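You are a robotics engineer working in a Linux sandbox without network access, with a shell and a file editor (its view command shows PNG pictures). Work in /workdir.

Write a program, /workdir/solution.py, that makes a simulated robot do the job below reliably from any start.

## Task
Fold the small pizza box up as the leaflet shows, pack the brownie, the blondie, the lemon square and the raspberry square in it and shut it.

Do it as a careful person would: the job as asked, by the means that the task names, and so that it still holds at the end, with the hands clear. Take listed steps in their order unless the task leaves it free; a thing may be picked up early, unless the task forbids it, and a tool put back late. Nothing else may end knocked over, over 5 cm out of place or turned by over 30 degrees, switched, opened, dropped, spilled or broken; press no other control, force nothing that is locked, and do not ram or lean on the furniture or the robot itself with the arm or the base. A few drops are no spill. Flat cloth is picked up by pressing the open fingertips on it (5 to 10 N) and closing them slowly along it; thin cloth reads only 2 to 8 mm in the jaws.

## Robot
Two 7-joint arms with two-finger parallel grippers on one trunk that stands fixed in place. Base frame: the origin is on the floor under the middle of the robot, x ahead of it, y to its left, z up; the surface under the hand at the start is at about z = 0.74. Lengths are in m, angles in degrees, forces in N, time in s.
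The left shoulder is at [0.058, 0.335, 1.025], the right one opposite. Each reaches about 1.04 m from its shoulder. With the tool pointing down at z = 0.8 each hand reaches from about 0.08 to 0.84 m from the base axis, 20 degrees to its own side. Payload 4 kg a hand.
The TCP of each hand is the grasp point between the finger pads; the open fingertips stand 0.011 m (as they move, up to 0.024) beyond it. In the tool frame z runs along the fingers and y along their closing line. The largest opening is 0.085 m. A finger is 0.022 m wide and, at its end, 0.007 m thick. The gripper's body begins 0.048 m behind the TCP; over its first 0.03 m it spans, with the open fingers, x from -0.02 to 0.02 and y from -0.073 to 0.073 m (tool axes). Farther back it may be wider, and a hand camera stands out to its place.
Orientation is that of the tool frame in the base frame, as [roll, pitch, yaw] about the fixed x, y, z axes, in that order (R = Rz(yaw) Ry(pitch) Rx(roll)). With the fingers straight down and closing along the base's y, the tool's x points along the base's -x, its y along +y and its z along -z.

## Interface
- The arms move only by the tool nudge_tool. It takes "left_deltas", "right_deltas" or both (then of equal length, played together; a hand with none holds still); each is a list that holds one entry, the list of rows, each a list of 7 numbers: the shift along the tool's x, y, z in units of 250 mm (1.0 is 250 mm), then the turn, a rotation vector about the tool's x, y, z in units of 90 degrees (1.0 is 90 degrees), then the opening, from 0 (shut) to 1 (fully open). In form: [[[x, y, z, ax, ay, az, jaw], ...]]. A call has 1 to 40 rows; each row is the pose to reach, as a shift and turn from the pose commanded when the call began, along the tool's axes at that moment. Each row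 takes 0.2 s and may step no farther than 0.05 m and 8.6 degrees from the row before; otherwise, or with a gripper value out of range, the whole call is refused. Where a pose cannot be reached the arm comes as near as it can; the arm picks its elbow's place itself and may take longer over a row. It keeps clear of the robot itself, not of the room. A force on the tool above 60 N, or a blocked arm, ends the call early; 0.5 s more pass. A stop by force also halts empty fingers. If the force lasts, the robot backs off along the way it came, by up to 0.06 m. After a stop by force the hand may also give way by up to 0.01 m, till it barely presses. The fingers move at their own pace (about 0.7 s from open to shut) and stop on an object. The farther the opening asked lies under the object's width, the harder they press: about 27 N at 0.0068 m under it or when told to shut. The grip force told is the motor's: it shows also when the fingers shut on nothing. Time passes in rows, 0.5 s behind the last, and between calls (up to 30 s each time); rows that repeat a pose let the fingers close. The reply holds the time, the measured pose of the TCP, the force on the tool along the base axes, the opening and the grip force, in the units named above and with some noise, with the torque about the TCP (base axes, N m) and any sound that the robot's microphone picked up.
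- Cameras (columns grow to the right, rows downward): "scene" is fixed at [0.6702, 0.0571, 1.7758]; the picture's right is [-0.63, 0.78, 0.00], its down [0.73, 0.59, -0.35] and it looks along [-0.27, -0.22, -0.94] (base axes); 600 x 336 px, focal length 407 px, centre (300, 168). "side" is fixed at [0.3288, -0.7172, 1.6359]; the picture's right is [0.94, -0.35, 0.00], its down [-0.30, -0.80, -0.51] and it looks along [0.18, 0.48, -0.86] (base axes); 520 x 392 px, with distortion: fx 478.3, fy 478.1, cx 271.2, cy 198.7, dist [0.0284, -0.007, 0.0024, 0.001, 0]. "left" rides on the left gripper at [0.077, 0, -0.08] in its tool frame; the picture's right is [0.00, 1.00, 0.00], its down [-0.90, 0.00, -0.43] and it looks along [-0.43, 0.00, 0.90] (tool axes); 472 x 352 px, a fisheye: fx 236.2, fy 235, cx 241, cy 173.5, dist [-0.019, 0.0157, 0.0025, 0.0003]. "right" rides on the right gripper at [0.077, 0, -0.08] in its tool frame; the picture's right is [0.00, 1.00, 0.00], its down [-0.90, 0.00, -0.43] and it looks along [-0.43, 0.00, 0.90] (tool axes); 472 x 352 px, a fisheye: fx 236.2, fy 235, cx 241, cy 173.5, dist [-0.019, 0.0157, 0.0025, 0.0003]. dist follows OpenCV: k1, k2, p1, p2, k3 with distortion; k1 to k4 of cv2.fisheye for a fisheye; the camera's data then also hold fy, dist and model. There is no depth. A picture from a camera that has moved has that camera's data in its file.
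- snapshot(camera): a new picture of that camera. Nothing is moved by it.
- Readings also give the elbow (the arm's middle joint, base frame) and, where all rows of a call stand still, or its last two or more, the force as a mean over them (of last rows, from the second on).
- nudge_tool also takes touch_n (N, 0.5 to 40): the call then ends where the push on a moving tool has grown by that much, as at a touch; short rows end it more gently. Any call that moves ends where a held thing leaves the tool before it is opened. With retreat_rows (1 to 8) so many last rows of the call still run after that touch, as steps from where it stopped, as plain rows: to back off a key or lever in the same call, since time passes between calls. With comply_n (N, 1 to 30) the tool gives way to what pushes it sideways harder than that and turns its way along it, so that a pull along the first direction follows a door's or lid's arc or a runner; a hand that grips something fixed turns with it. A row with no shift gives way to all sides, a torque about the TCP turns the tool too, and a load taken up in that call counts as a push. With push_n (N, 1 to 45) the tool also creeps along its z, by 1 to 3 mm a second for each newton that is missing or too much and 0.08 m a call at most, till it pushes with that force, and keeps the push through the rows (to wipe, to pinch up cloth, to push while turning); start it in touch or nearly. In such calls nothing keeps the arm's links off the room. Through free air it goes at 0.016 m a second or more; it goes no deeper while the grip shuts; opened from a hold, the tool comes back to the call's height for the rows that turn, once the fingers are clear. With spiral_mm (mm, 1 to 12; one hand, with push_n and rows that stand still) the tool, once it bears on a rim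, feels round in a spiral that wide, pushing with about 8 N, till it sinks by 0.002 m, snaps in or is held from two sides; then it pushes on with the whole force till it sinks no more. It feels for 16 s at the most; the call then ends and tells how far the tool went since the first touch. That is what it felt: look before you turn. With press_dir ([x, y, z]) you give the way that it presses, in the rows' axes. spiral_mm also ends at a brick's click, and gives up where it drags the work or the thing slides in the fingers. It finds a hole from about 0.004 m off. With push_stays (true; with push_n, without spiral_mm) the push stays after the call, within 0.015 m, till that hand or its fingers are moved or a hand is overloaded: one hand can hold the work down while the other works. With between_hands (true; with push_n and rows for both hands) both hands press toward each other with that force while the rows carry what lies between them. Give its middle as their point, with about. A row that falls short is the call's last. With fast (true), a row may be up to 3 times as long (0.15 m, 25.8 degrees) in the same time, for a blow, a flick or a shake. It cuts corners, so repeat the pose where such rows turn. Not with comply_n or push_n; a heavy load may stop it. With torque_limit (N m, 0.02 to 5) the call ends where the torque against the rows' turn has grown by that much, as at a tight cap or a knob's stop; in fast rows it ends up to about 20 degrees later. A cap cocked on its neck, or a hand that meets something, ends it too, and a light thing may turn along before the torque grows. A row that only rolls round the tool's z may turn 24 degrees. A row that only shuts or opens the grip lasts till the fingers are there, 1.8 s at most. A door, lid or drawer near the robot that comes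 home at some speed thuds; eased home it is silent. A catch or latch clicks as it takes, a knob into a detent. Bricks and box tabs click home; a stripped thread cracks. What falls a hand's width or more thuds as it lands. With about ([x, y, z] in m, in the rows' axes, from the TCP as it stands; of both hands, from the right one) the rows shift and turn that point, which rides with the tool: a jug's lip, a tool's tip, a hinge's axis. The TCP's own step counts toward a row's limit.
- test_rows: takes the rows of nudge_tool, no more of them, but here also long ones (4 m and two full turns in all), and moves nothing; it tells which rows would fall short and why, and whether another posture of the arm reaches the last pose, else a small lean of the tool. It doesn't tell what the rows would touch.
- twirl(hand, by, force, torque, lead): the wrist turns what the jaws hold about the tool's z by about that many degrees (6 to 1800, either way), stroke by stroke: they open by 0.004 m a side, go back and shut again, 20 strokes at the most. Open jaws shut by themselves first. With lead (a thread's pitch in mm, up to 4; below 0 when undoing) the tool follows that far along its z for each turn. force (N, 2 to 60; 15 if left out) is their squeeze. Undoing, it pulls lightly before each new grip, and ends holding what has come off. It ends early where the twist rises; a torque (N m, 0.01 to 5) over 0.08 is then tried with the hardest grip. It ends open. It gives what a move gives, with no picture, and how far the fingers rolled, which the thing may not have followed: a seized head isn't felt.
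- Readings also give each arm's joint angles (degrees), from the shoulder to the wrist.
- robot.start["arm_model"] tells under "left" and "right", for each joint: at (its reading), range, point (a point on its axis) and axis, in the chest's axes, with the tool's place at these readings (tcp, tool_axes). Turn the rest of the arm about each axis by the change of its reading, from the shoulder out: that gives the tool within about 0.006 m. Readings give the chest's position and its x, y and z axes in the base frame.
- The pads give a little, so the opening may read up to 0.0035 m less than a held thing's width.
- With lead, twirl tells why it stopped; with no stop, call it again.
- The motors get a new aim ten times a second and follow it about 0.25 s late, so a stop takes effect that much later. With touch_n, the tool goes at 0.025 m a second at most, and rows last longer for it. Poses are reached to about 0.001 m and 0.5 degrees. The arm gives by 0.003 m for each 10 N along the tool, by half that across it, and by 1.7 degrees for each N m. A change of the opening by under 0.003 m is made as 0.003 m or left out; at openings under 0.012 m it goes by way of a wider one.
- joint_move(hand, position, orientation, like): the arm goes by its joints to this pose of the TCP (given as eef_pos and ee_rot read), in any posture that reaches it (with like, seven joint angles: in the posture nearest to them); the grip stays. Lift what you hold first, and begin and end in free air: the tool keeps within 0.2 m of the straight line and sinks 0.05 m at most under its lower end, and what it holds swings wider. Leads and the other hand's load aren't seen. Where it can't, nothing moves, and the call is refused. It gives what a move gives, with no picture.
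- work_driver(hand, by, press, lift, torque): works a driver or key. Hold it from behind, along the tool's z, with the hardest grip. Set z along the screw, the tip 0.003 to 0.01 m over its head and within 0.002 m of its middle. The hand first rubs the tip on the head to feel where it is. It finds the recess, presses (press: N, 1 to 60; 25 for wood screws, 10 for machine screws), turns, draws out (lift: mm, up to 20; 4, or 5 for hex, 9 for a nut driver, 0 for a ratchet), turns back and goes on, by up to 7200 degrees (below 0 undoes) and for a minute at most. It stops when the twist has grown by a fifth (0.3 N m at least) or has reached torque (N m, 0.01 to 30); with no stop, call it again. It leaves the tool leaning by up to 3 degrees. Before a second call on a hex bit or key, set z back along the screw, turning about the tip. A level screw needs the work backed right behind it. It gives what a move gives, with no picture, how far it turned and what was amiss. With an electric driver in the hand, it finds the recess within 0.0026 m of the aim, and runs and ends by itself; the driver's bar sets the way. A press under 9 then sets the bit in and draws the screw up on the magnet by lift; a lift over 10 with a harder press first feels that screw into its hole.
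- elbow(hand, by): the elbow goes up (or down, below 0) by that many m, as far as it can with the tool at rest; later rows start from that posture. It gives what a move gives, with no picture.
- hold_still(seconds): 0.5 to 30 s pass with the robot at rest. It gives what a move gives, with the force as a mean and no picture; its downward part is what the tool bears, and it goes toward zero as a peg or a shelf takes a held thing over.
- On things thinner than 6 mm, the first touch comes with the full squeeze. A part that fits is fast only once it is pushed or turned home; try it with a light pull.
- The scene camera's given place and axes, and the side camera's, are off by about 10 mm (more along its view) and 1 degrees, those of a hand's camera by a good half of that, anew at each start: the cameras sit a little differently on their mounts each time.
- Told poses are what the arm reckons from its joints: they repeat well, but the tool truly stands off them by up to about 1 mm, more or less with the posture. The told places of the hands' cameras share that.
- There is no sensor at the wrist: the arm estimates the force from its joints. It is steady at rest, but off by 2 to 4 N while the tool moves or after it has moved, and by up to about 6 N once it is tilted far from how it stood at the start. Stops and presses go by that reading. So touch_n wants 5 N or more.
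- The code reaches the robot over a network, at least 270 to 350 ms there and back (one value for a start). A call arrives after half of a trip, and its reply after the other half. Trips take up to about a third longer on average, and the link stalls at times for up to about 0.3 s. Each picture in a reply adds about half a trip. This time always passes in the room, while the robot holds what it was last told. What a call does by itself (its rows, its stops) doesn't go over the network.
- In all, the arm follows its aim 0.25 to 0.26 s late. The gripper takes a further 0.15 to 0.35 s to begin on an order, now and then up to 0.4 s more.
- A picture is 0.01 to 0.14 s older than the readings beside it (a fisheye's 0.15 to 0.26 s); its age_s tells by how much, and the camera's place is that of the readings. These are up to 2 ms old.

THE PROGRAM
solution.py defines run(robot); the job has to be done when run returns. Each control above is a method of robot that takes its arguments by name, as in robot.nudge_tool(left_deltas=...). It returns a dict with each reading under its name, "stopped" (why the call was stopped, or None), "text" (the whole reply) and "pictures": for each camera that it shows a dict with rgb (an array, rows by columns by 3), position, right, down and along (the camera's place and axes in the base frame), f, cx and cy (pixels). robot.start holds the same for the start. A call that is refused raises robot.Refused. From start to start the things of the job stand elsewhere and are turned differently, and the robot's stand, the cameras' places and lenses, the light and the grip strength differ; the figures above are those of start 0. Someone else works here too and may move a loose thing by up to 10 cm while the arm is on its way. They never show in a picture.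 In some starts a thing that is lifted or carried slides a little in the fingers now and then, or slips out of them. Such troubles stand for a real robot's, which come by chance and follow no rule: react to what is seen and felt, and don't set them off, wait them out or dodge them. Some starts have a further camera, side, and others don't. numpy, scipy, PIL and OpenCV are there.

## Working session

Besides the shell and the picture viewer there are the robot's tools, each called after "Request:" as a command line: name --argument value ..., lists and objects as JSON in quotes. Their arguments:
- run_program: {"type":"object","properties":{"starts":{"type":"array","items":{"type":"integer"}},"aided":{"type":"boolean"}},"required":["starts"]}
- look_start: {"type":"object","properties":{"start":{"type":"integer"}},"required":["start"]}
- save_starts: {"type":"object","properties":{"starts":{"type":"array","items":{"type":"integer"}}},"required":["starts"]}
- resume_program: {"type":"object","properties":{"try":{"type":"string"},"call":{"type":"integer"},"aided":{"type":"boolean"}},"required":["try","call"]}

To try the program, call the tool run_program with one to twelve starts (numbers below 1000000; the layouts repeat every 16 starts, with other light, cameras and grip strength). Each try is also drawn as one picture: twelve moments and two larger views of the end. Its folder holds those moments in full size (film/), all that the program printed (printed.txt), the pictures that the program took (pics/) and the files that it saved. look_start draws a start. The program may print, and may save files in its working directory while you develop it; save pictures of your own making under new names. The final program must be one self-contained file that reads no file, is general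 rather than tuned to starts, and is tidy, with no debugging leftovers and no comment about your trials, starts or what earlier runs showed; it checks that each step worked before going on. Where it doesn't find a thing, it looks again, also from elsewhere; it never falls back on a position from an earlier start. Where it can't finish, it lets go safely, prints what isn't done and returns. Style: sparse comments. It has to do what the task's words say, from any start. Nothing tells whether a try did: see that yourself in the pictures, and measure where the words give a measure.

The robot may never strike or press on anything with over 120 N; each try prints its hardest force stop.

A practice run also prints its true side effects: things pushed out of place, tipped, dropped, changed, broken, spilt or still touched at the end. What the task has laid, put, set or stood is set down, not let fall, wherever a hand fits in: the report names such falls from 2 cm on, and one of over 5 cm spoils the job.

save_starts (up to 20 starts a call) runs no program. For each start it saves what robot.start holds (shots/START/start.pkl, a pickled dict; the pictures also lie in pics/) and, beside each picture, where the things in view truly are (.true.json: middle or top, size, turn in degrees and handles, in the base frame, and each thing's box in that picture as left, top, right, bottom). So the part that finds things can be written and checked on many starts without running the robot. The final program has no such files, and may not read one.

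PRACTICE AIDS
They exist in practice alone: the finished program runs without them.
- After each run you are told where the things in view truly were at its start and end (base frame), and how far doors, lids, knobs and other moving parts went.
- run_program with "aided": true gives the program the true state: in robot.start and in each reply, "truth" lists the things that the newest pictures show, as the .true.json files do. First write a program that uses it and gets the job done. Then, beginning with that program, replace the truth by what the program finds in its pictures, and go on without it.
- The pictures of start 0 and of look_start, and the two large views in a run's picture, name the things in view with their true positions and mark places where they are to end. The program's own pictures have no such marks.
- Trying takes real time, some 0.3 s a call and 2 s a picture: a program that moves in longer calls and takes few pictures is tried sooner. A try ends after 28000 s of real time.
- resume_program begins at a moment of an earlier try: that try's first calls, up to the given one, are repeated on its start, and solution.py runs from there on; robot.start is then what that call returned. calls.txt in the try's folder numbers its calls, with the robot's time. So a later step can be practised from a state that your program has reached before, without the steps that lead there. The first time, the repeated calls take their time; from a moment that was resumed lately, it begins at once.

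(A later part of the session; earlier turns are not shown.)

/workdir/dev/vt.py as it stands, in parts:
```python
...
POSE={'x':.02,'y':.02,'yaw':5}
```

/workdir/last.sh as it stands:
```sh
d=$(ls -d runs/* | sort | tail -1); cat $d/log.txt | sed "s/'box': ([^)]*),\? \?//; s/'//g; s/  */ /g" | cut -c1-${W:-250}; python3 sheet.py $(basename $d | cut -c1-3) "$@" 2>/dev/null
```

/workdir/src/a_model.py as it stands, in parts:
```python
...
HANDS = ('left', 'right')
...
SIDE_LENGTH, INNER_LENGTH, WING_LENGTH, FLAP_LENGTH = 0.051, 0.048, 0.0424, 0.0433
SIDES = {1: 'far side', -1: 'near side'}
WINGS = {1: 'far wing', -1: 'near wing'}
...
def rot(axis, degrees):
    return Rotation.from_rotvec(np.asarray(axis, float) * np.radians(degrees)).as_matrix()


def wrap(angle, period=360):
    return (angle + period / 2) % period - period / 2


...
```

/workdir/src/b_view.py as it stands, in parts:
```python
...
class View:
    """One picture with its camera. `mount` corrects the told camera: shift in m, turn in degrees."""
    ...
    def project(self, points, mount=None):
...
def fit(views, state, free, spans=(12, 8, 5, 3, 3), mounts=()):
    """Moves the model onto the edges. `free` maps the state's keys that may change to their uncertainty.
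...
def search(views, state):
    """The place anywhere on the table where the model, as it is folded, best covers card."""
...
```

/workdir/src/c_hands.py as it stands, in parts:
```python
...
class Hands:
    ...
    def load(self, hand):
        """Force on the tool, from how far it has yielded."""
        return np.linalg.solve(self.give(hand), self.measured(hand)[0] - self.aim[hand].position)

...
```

View /workdir/pics/a.png

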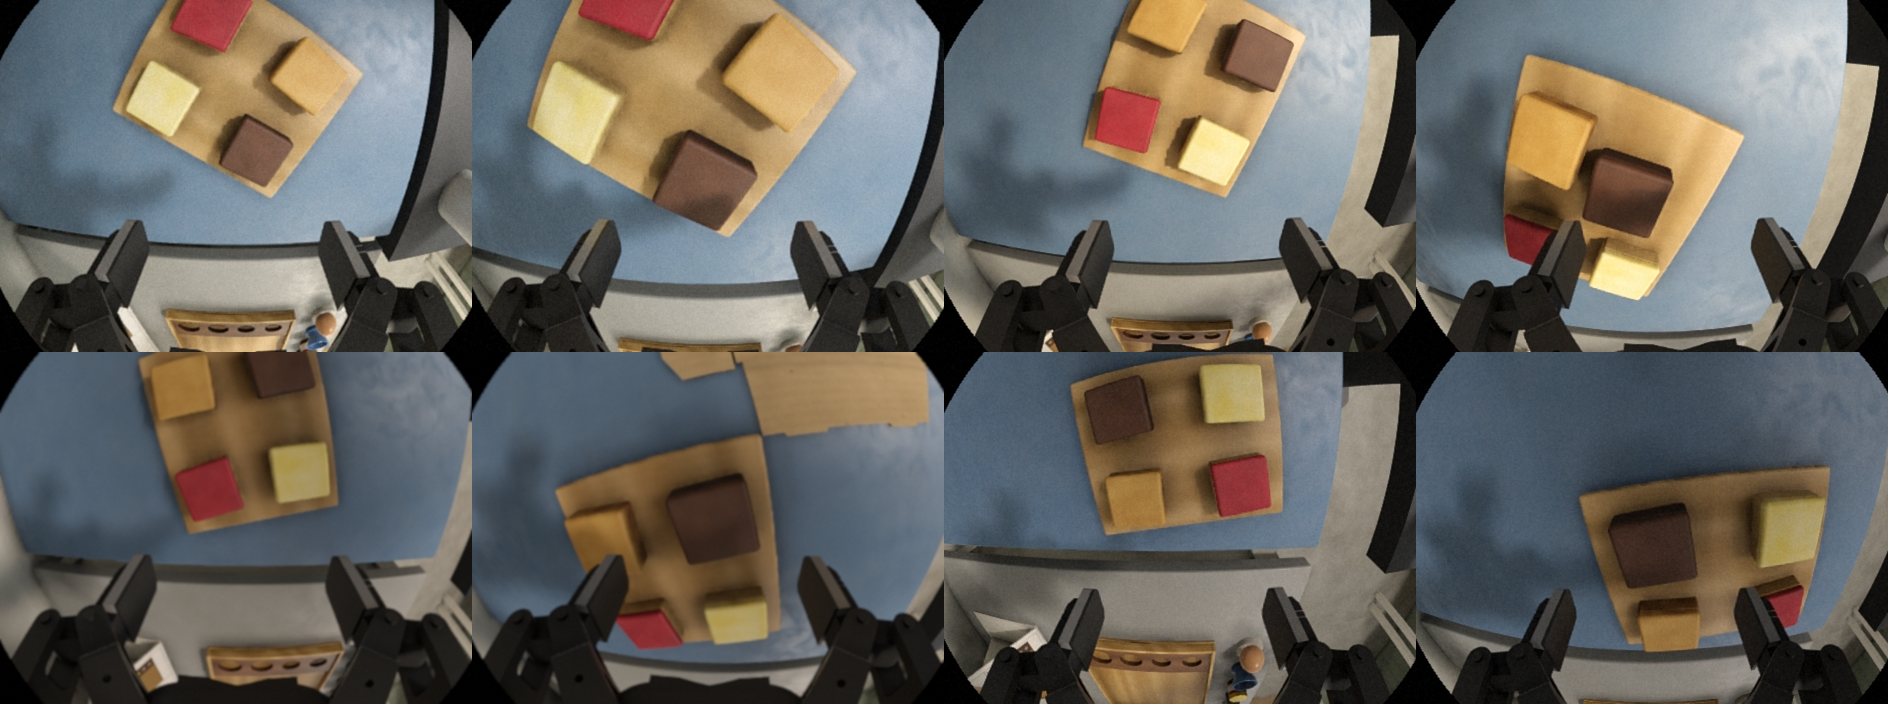

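```bash
cd /workdir; cat >> src/b_view.py <<'E'
Cake = namedtuple('Cake', 'score place yaw colour')


def find_cakes(view, middle, reach, top):
    """Cake-sized squares at height `top` with four straight edges and a plain, warm face; the best first."""
    half = round(CAKE * 500)
    steps = np.arange(-round(reach * 1000), round(reach * 1000) + 1) / 1000
    across, along = np.meshgrid(steps, steps)
    shade = np.log(cv2.GaussianBlur(view.rgb, (0, 0), 0.6) + 10)
    found = []
    for yaw in range(-45, 45, 3):
        points = np.dstack([along, across, np.full_like(along, top)]) @ rot(Z, yaw).T + (*middle, 0)
        pixels = view.project(points).astype(np.float32)
        image = cv2.GaussianBlur(cv2.remap(shade, pixels, None, cv2.INTER_LINEAR), (0, 0), 1.0)
        shown = cv2.remap(np.ones(shade.shape[:2], np.float32), pixels, None, cv2.INTER_LINEAR) > 0.99
        sides, texture = [], 0
        for axis, strip in enumerate([(38, 1), (1, 38)]):
            slope = np.linalg.norm(cv2.blur(np.gradient(image, axis=axis), strip), axis=2)
            edge = slope / (slope + 0.03)
            sides += [np.roll(edge, shift, axis) for shift in (-half, half)]
            texture = texture + cv2.blur(edge, (38, 38))
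        score = (np.mean(sides, axis=0) + np.min(sides, axis=0) - texture) / 2
        score *= cv2.erode(shown.astype(np.uint8), np.ones((2 * half + 7,) * 2, np.uint8), borderValue=0)
        colours = cv2.blur(image, (36, 36))
        score *= (colours[..., 0] - colours[..., 2] > 0.2) & (colours[..., 0] > 3.6)
        for i, j in np.argwhere((score > 0.17) & (score == cv2.dilate(score, np.ones((21, 21), np.uint8)))):
            found.append(Cake(float(score[i, j]), points[i, j], yaw, colours[i, j]))
    cakes = []
    for cake in sorted(found, key=lambda cake: -cake.score):
        if all(np.linalg.norm(cake.place - other.place) > CAKE * 0.9 for other in cakes):
            cakes.append(cake)
    return cakes


E
sed -i 's/^SIDES = {1/CAKE, CAKE_HEIGHT, BOARD = 0.052, 0.024, 0.01\nSIDES = {1/' src/a_model.py
cat > t.py <<'E'
exec(open('dev/vt.py').read())
CK=('brownie','blondie','lemon square','raspberry square')
for s in (2,8,10,13):
    P=pickle.load(open(f'runs/034_start{s}/pics.pkl','rb'))
    M={h:np.zeros(6) for h in HANDS}
    V=[View(p,p['cam'],M[p['cam']]) for p in P]
    st,u,q=fit(V[:7],search(V[2:3],{}),POSE,spans=(20,14,10,6,4,3,3),mounts=HANDS)
    for v in V[7:10]:
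        T=[d for d in v.picture['truth'] if d['name'] in CK]; t=time.time()
        C=find_cakes(v,np.mean([d['centre'][:2] for d in T],0),.2,.774); out=[]
        for c in C:
            d=min(T,key=lambda d:np.linalg.norm(d['centre'][:2]-c.place[:2])); e=(c.place[:2]-d['centre'][:2])*1e3
            out.append(f"{d['name'][:3] if np.hypot(*e)<15 else 'XXX'} {c.score:.2f} {e.round(0)} {wrap(c.yaw-d['yaw'],90):.0f}")
        print(s,v.picture['tag'],round(time.time()-t,1),' | '.join(out))
E
python3 t.py | sed 's/\. / /g; s/\.\]/]/g'
```

```text
2 hi-90 1.0 lem 0.71 [-1 -1] 1 | bro 0.68 [0 0] 2 | ras 0.62 [-1  1] 3 | blo 0.41 [-1 -2] 0 | XXX 0.38 [-60 -13] 31 | XXX 0.29 [-49  17] -9 | XXX 0.20 [ 44 -20] -1
2 board 0.9 lem 0.74 [-2  0] -2 | bro 0.70 [0 1] 5 | blo 0.47 [-0 -0] 0 | XXX 0.43 [-61 -10] 31 | XXX 0.23 [ 40 -29] 24 | XXX 0.17 [ 43 -19] 5
2 cake 0.9 lem 0.69 [-3 -0] 1 | bro 0.65 [ 2 -1] 5 | blo 0.50 [-0 -0] 0 | XXX 0.41 [-62  -9] 43
8 hi-90 0.7 bro 0.71 [-1 -1] 4 | lem 0.69 [-1 -2] 0 | ras 0.65 [-1 -3] -1 | blo 0.62 [-1 -1] 2 | XXX 0.32 [24 43] 8 | XXX 0.28 [-13 -47] 15
8 board 0.8 lem 0.72 [-1 -2] 0 | bro 0.71 [-1  1] 1 | ras 0.69 [-1 -2] -1 | XXX 0.44 [-56 -31] 35 | XXX 0.31 [25 41] -1 | XXX 0.19 [-144   91] -35
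8 cake 0.8 blo 0.73 [-2 -1] 2 | lem 0.68 [-4 -1] 0 | bro 0.55 [ 1 -3] 5 | ras 0.51 [-0 -3] -4 | XXX 0.32 [20 44] -1 | XXX 0.30 [-10 -50] 2 | XXX 0.23 [-151  -12] -42 | XXX 0.17 [-173   31] -45
10 hi-90 0.9 bro 0.65 [-3  2] 0 | lem 0.64 [-3  0] -1 | blo 0.61 [-5  2] 1 | ras 0.61 [-5 -0] 1 | XXX 0.28 [ 42 -40] -43 | XXX 0.22 [ -5 -50] 26 | XXX 0.21 [  4 -47] 7
10 board 0.8 lem 0.70 [-1  1] 2 | ras 0.66 [-1 -0] 1 | blo 0.61 [-4  3] -8 | XXX 0.36 [ 13 -45] -2 | XXX 0.30 [ 51 -37] -25
10 cake 0.7 ras 0.68 [-4 -2] 1 | bro 0.64 [-2 -0] 3 | lem 0.64 [-1 -0] -1 | blo 0.35 [-3 -8] -2 | XXX 0.34 [27 44] -45 | XXX 0.25 [-76 -34] 5 | XXX 0.19 [ 7 52] -2 | XXX 0.18 [-27  43] 24
13 hi-90 0.8 lem 0.68 [-2 -1] 0 | blo 0.64 [-3 -0] -1 | bro 0.64 [-2 -1] -2 | ras 0.63 [-1  0] 2 | XXX 0.37 [39 43] 27 | XXX 0.24 [ 43 -13] -27
13 board 0.8 ras 0.69 [-1 -2] -1 | blo 0.67 [-3  1] 5 | lem 0.67 [-1  1] 0 | bro 0.61 [-1 -0] 1 | XXX 0.42 [-54  34] 43 | XXX 0.35 [46  9] -4
13 cake 0.8 bro 0.68 [-2 -2] -2 | lem 0.65 [-3 -2] 0 | blo 0.63 [-2 -1] -1 | XXX 0.37 [-45  21] -41 | XXX 0.28 [ 1 19] -10 | XXX 0.21 [ 49 -14] -9 | XXX 0.18 [ 20 -33] -10
```

```bash
cd /workdir; python3 - <<'E'
s=open('src/b_view.py').read()
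a=s.index("        sides, texture = [], 0"); b=s.index("        for i, j in np.argwhere")
s=s[:a]+"""        slopes, sides = np.gradient(image, axis=(0, 1)), []
        for axis, order in enumerate((1, -1)):
            normal, oblique = (np.linalg.norm(cv2.blur(slopes[k], (7, 1)[::order]), axis=2) for k in (axis, 1 - axis))
            edge = cv2.blur(normal / (normal + 0.025 + 3 * oblique), (44, 1)[::order])
            sides += [np.roll(edge, shift, axis) for shift in (-half, half)]
        colours = cv2.blur(image, (40, 40))
        mottle = np.sqrt(np.abs(cv2.blur(image ** 2, (40, 40)) - colours ** 2).mean(axis=2))
        score = 0.7 * np.mean(sides, axis=0) + 0.3 * np.min(sides, axis=0) - 1.5 * mottle
        score *= cv2.erode(shown.astype(np.uint8), np.ones((2 * half + 7,) * 2, np.uint8), borderValue=0)
        score *= (colours[..., 0] - colours[..., 2] > 0.2) & (colours[..., 0] > 3.6)
"""+s[b:]
s=s.replace("score > 0.17","score > 0.1")
open('src/b_view.py','w').write(s)
E
python3 t.py | sed 's/\. / /g; s/\.\]/]/g'
```

```text
2 hi-90 1.3 lem 0.73 [-1 -1] 1 | bro 0.61 [ 0 -1] -1 | ras 0.54 [-2  0] 0 | blo 0.46 [-1 -1] 0 | XXX 0.25 [-61 -13] 34
2 board 1.2 lem 0.77 [-2  1] 1 | bro 0.63 [-1 -1] 2 | blo 0.50 [-0 -0] 0 | XXX 0.26 [-64 -10] -41
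2 cake 1.2 lem 0.70 [-3 -0] 1 | blo 0.52 [-0 -0] 0 | bro 0.51 [-1 -1] -1 | XXX 0.25 [63 10] -39
8 hi-90 1.2 lem 0.70 [-1 -2] 0 | bro 0.65 [-1 -1] -2 | ras 0.61 [-2 -3] -1 | blo 0.54 [-2 -2] -1 | XXX 0.27 [26 42] 5 | XXX 0.26 [10 47] -5 | XXX 0.17 [-18  57] -43 | XXX 0.13 [-166  -23] -11 | XXX 0.11 [-174   79] -38
8 board 1.1 lem 0.75 [-1 -2] 0 | ras 0.66 [-2 -2] -1 | bro 0.64 [-2 -1] 1 | XXX 0.24 [-54 -31] 32 | XXX 0.17 [-185   42] 39 | XXX 0.14 [-145   82] 43 | XXX 0.12 [-144  -10] -5
8 cake 1.1 blo 0.68 [-3 -2] -1 | lem 0.66 [-4 -1] 0 | bro 0.43 [-2 -1] -1 | XXX 0.17 [ 33 128] 14 | XXX 0.17 [ 34 177] 35 | XXX 0.15 [-12 -55] 2 | XXX 0.11 [19 45] 2
10 hi-90 1.2 lem 0.63 [-2  1] -1 | bro 0.58 [-4  2] 0 | ras 0.58 [-4  0] 1 | blo 0.57 [-4  2] 1 | XXX 0.31 [  4 -48] -1 | XXX 0.21 [  3 -48] -2
10 board 1.1 lem 0.73 [-1  2] -1 | ras 0.61 [-1 -0] 1 | blo 0.50 [-4  4] -5 | XXX 0.28 [ 13 -45] -2 | XXX 0.26 [ 17 -45] 2
10 cake 1.2 ras 0.65 [-5 -2] 1 | lem 0.61 [-1  0] 2 | bro 0.54 [-2  0] 0 | XXX 0.20 [ 10 -48] 2 | blo 0.15 [-3 -6] 1
13 hi-90 1.1 lem 0.68 [-2 -1] 0 | blo 0.61 [-3 -1] 2 | bro 0.60 [-2 -3] 1 | ras 0.57 [-2  0] -1 | XXX 0.24 [36 45] -42 | XXX 0.20 [47 -0] -3
13 board 1.1 lem 0.67 [-1 -0] 0 | ras 0.66 [-1 -2] -1 | blo 0.64 [-3 -0] -1 | bro 0.55 [-1 -1] 1 | XXX 0.19 [ 52 -34] 38
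13 cake 1.2 bro 0.65 [-2 -2] -2 | lem 0.64 [-3 -2] 0 | blo 0.60 [-2 -1] -1 | XXX 0.12 [-50  22] 43
```

```bash
cd /workdir; sed -i 's/score > 0.1)/score > 0.36)/' src/b_view.py
cat runs/022_start0/log.txt | sed "s/'box': ([^)]*),\? \?//; s/'//g; s/  */ /g; s/l[bf]e: [-0-9.]*,\? \?//g; s/r[bf]e: [-0-9.]*,\? \?//g" | tr '\n' '~' | sed 's/~ {/ {/g' | tr '~' '\n' | cut -c1-230; cat runs/025_start0/log.txt | sed "s/'box': ([^)]*),\? \?//; s/'//g; s/  */ /g" | tr '\n' '~' | sed 's/~ {/ {/g' | tr '~' '\n' | cut -c1-260 | head -14
```

```text
 {ls: 91.2, rs: 84.8} {ls: 91.1, rs: 91.9}
CALL 4
[7] lift t=260.9 | l [ 0.4028 -0.0156 0.8033] e[0.9 7.1 2.9] F[-1.1 12.3 10.5] w0.0 g14.9  {iw: 40.0, ls: 91.1, rs: 91.9, wt: 12.1} {iw: 18.3, ls: 91.1, rs: 91.9, wt: 1.4}
CALL 8
[9] curl 0 16 t=264.5 | l [0.4016 0.0043 0.7776] e[-0.1 12. 2.2] F[-2.2 19.2 10.3] w0.0 g15.5  {iw: 30.7, ls: 91.1, rs: 91.9, wt: 2.6}
[10] curl 6 28 t=266.1 | l [ 0.4023 -0.0127 0.7931] e[0.5 3.1 0.2] F[0.5 5.7 1.6] w0.0 g15.8  {fw: 2.4, iw: 45.2, ls: 91.1, rs: 91.9, wt: 13.5}
[11] curl 15 42 t=267.7 | l [ 0.4022 -0.0272 0.8122] e[ 0.2 1.6 -0.1] F[ 1.7 4.4 -0.3] w0.0 g15.2  {fw: 16.2, iw: 46.1, ls: 91.1, rs: 91.9, wt: 13.7}
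[12] curl 35 52 t=269.9 | l [ 0.4021 -0.0562 0.8371] e[-0.4 -0.2 0.2] F[1.2 1.8 1.3] w0.0 g15.7  {fw: 42.7, iw: 40.4, ls: 91.0, rs: 91.9, wt: 11.6}
[13] curl 60 55 t=272.1 | l [ 0.4025 -0.0919 0.8498] e[-0.6 -0.3 -0.2] F[2.1 2.5 0.8] w0.0 g15.0  {fw: 68.7, iw: 35.6, ls: 90.5, rs: 91.9, wt: 9.4}
[14] curl 90 55 t=274.6 | l [ 0.4033 -0.1333 0.8446] e[-0.6 1. -0.1] F[-0.8 3.2 2.9] w0.0 g15.4  {fw: 90.5, iw: 40.8, ls: 90.5, rs: 91.9, wt: 12.7}
[15] curl 93 80 t=276.2 | l [ 0.4032 -0.1436 0.8291] e[-0.8 -0.2 1.5] F[0.9 3.9 1.7] w0.0 g15.7  {fw: 90.5, iw: 56.1, ls: 90.5, rs: 91.9, wt: 24.6}
[16] curl 93 100 t=277.6 | l [ 0.4033 -0.145 0.8169] e[-0.7 -0.9 2.7] F[-1.1 1.6 6. ] w0.0 g15.3  {fw: 90.5, iw: 69.1, ls: 90.5, rs: 91.9, wt: 32.5}
[17] curl 93 115 t=278.8 | l [ 0.4035 -0.1437 0.8078] e[-0.5 -2. 3.3] F[-0.8 1.2 6.9] w0.0 g15.3  {fw: 90.5, iw: 84.3, ls: 90.5, rs: 91.9, wt: 34.6}
[18] curl 93 130 t=280.0 | l [ 0.4035 -0.1395 0.7987] e[-0.4 -2.6 2.9] F[ 0.7 -0.6 2.8] w0.0 g15.4  {fw: 85.1, iw: 103.5, ls: 90.5, rs: 91.9, wt: 33.6} {fw: 84.6, iw: 104.0, ls: 90.5, rs: 91.9, wt: 33.5} {fw: 46.8, iw: 61.1, ls: 9
CALL 23
 q [ -6 64 -52 117 13 -8 -30] [-43 52 -48 123 30 22 -20]
[25] upright t=298.8 | l [ 0.4044 -0.126 0.8216] e[0.7 0.2 0.5] F[0.6 3.2 0.6] w0.0847 g1.1  {fw: 89.2, iw: 61.1, ls: 90.4, rs: 91.9, wt: 16.8}
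[27] pinch 50 t=301.4 | l [ 0.4038 -0.1078 0.8141] e[0.4 0.3 0.4] F[-1.2 2.9 1.8] w0.0545 g0.4  {fw: 89.8, iw: 61.1, ls: 90.3, rs: 91.8, wt: 16.8}
[28] pinch 75 t=304.0 | l [ 0.4038 -0.1168 0.811 ] e[ 0.2 0.1 -0.4] F[ 2.3 3.2 -0.3] w0.0508 g1.0  {fw: 89.9, iw: 61.9, ls: 90.3, rs: 91.8, wt: 16.9}
[29] pinch 100 t=306.4 | l [ 0.4039 -0.1227 0.806 ] e[0.2 0.4 1.3] F[-0.5 3.5 5.1] w0.0455 g2.1  {fw: 90.5, iw: 78.4, ls: 90.3, rs: 91.8, wt: 21.6}
[30] pinch 120 t=308.2 | l [ 0.4046 -0.1233 0.7988] e[0.9 0.3 2.8] F[0.4 3.3 4.8] w0.0412 g2.0  {fw: 90.5, iw: 91.3, ls: 90.2, rs: 91.8, wt: 25.2}
[31] pinch 140 t=310.0 | l [ 0.4048 -0.1197 0.7914] e[1.2 1. 3.9] F[-0.6 5.8 5.5] w0.0325 g3.0  {fw: 90.5, iw: 106.4, ls: 90.2, rs: 91.8, wt: 29.3}
[32] pinch 155 t=312.6 | l [ 0.4048 -0.116 0.7866] e[0. 0. 0.] F[0.5 3.4 1.5] w0.0249 g2.2 STOP
 > stopped in row 4 (left hand): the held thing left the tool; the commanded pose is now the measured one {fw: 88.7, iw: 123.5, ls: 90.2, rs: 91.8, wt: 26.9}
[33] pinch 168 t=314.2 | l [ 0.405 -0.114 0.7809] e[ 1.5 -0.6 0.7] F[1.7 0.3 2.7] w0.0183 g8.2  {fw: 90.5, iw: 131.9, ls: 90.3, rs: 91.8, wt: 31.2}
[34] pinch 180 t=316.3 | l [ 0.4042 -0.11 0.7806] e[ 0.8 -1.3 1.8] F[ 1.4 -1. 2.7] w0.0136 g13.9  {fw: 90.6, iw: 127.3, ls: 90.5, rs: 91.8, wt: 44.2}
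[35] shut t=318.3 | l [ 0.404 -0.111 0.7796] e[0.5 0. 3.4] F[0. 0.5 8.9] w0.0093 g24.1  {fw: 90.6, iw: 121.6, ls: 90.6, rs: 91.8, wt: 57.7}
[36] wait t=324.1 | l [ 0.404 -0.111 0.7795] e[0.5 0. 3.3] F[0.3 0.5 8.8] w0.0093 g24.8  {fw: 90.5, iw: 120.7, ls: 90.6, rs: 91.8, wt: 58.7}
CALL 37
[38] open t=326.4 | l [ 0.4036 -0.1117 0.7774] e[ 0.1 -0.7 -0.3] F[-0.3 -0.9 1.5] w0.0304 g1.0  {fw: 89.2, iw: 114.8, ls: 90.6, rs: 91.8, wt: 47.8} {fw: 52.2, iw: 73.7, ls: 90.6, rs: 91.7, wt: 32.5}
CALL 40
[ 0.432 -0.199 0.74 ] 1.0
[2] loosen t=339.8 | l [ 0.4389 -0.1106 0.7766] e[ 0. -0.1 -0.2] F[0. 0.4 0.3] w0.0119 g4.1 | r [ 0.3496 -0.113 0.8397] e[ 0.2 -0.2 0.3] F[ 0.5 -1. -1.6] w0.0 g21.9  {fw: 90.5, iw: 122.3, wt: 53.3}
[3] over t=340.8 | l [ 0.4388 -0.1107 0.7767] e[-0.1 -0.2 -0.1] F[-0.3 0. 0.9] w0.0119 g3.4 | r [ 0.3703 -0.1134 0.8388] e[0. 0. 0.] F[ 0.1 -0.4 0. ] w0.0 g21.7 
 q [ 35 68 -17 49 -1 82 -44] [ 36 26 0 118 2 34 -126]
[4] press 0.052 t=343.2 | l [ 0.439 -0.1097 0.7756] e[ 0.1 0.8 -1.2] F[-0.1 0.7 0.1] w0.0113 g2.7 | r [ 0.3706 -0.1129 0.8212] e[1. 0.2 5. ] F[ 0.1 -0.4 8.6] w0.0 g17.4  {fw: 90.5, iw: 121.0, wt: 55.6}
[5] press 0.047 t=344.8 | l [ 0.4387 -0.1098 0.7761] e[-0.2 0.7 -0.7] F[-0.9 1.5 -0.2] w0.0107 g2.0 | r [ 0.371 -0.1128 0.8197] e[1.4 0.3 8.5] F[-0.4 -2.7 17.7] w0.0 g16.7  {fw: 89.9, iw: 109.5, wt: 68.2}
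[6] press 0.042 t=346.4 | l [ 0.4387 -0.1097 0.7761] e[-0.2 0.8 -0.7] F[-0.3 1.8 0. ] w0.0113 g2.6 | r [ 0.3711 -0.1128 0.8194] e[ 1.5 0.3 13.2] F[-2.4 -4. 29.6] w0.0 g17.1  {fw: 89.8, iw: 108.0, wt: 69.8}
[7] press 0.038 t=348.0 | l [ 0.4386 -0.1099 0.7763] e[-0.3 0.6 -0.5] F[ 0. 1.9 -0.2] w0.0113 g2.6 | r [ 0.3712 -0.1126 0.8194] e[ 1.6 0.5 17.2] F[-4.1 -5.2 38.6] w0.0 g16.8  {fw: 89.8, iw: 107.8, wt: 69.9}
[8] jaw 0.009 t=350.2 | l [ 0.4387 -0.1097 0.7764] e[-0.2 0.8 -0.4] F[ 1.3 1.9 -0.1] w0.0113 g7.0 | r [ 0.3712 -0.1124 0.8194] e[ 1.6 0.7 17.2] F[-4.2 -4.8 38.5] w0.0 g17.0  {fw: 89.8, iw: 107.9, wt: 69.9}
[9] jaw 0 t=352.6 | l [ 0.4389 -0.1091 0.7762] e[ 0. 1.4 -0.6] F[2. 3.4 0.5] w0.0096 g27.0 | r [ 0.3714 -0.1127 0.8193] e[ 1.8 0.4 17.1] F[-4.3 -4.8 39.3] w0.0 g17.1  {fw: 90.0, iw: 110.1, wt: 70.0}
[10] jaw 0.01 t=354.4 | l [ 0.4385 -0.1096 0.7765] e[-0.4 0.9 -0.3] F[ 0.5 1.3 -1.1] w0.0107 g1.6 | r [ 0.3713 -0.1131 0.8176] e[ 1.7 -0. 15.4] F[-5.1 -3.9 35.6] w0.0 g16.7 
 > heard: click, click {fw: 89.5, iw: 91.7, wt: 88.8}
[11] jaw 0 t=356.7 | l [ 0.4385 -0.1089 0.7764] e[-0.4 1.6 -0.4] F[-0.6 1.4 0.1] w0.0096 g27.2 | r [ 0.3715 -0.1131 0.8176] e[ 1.9 -0. 15.4] F[-4.6 -3.1 34.5] w0.0 g16.8  {fw: 89.5, iw: 91.6, wt: 88.9}
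[12] jaw 0.01 t=358.5 | l [ 0.4389 -0.1094 0.7765] e[ 0. 1.1 -0.3] F[ 1.6 0.1 -3.6] w0.0107 g0.9 | r [ 0.3715 -0.1129 0.8175] e[ 1.9 0.2 15.3] F[-4.2 -3.4 34.5] w0.0 g16.5  {fw: 89.5, iw: 90.6, wt: 89.9}
```

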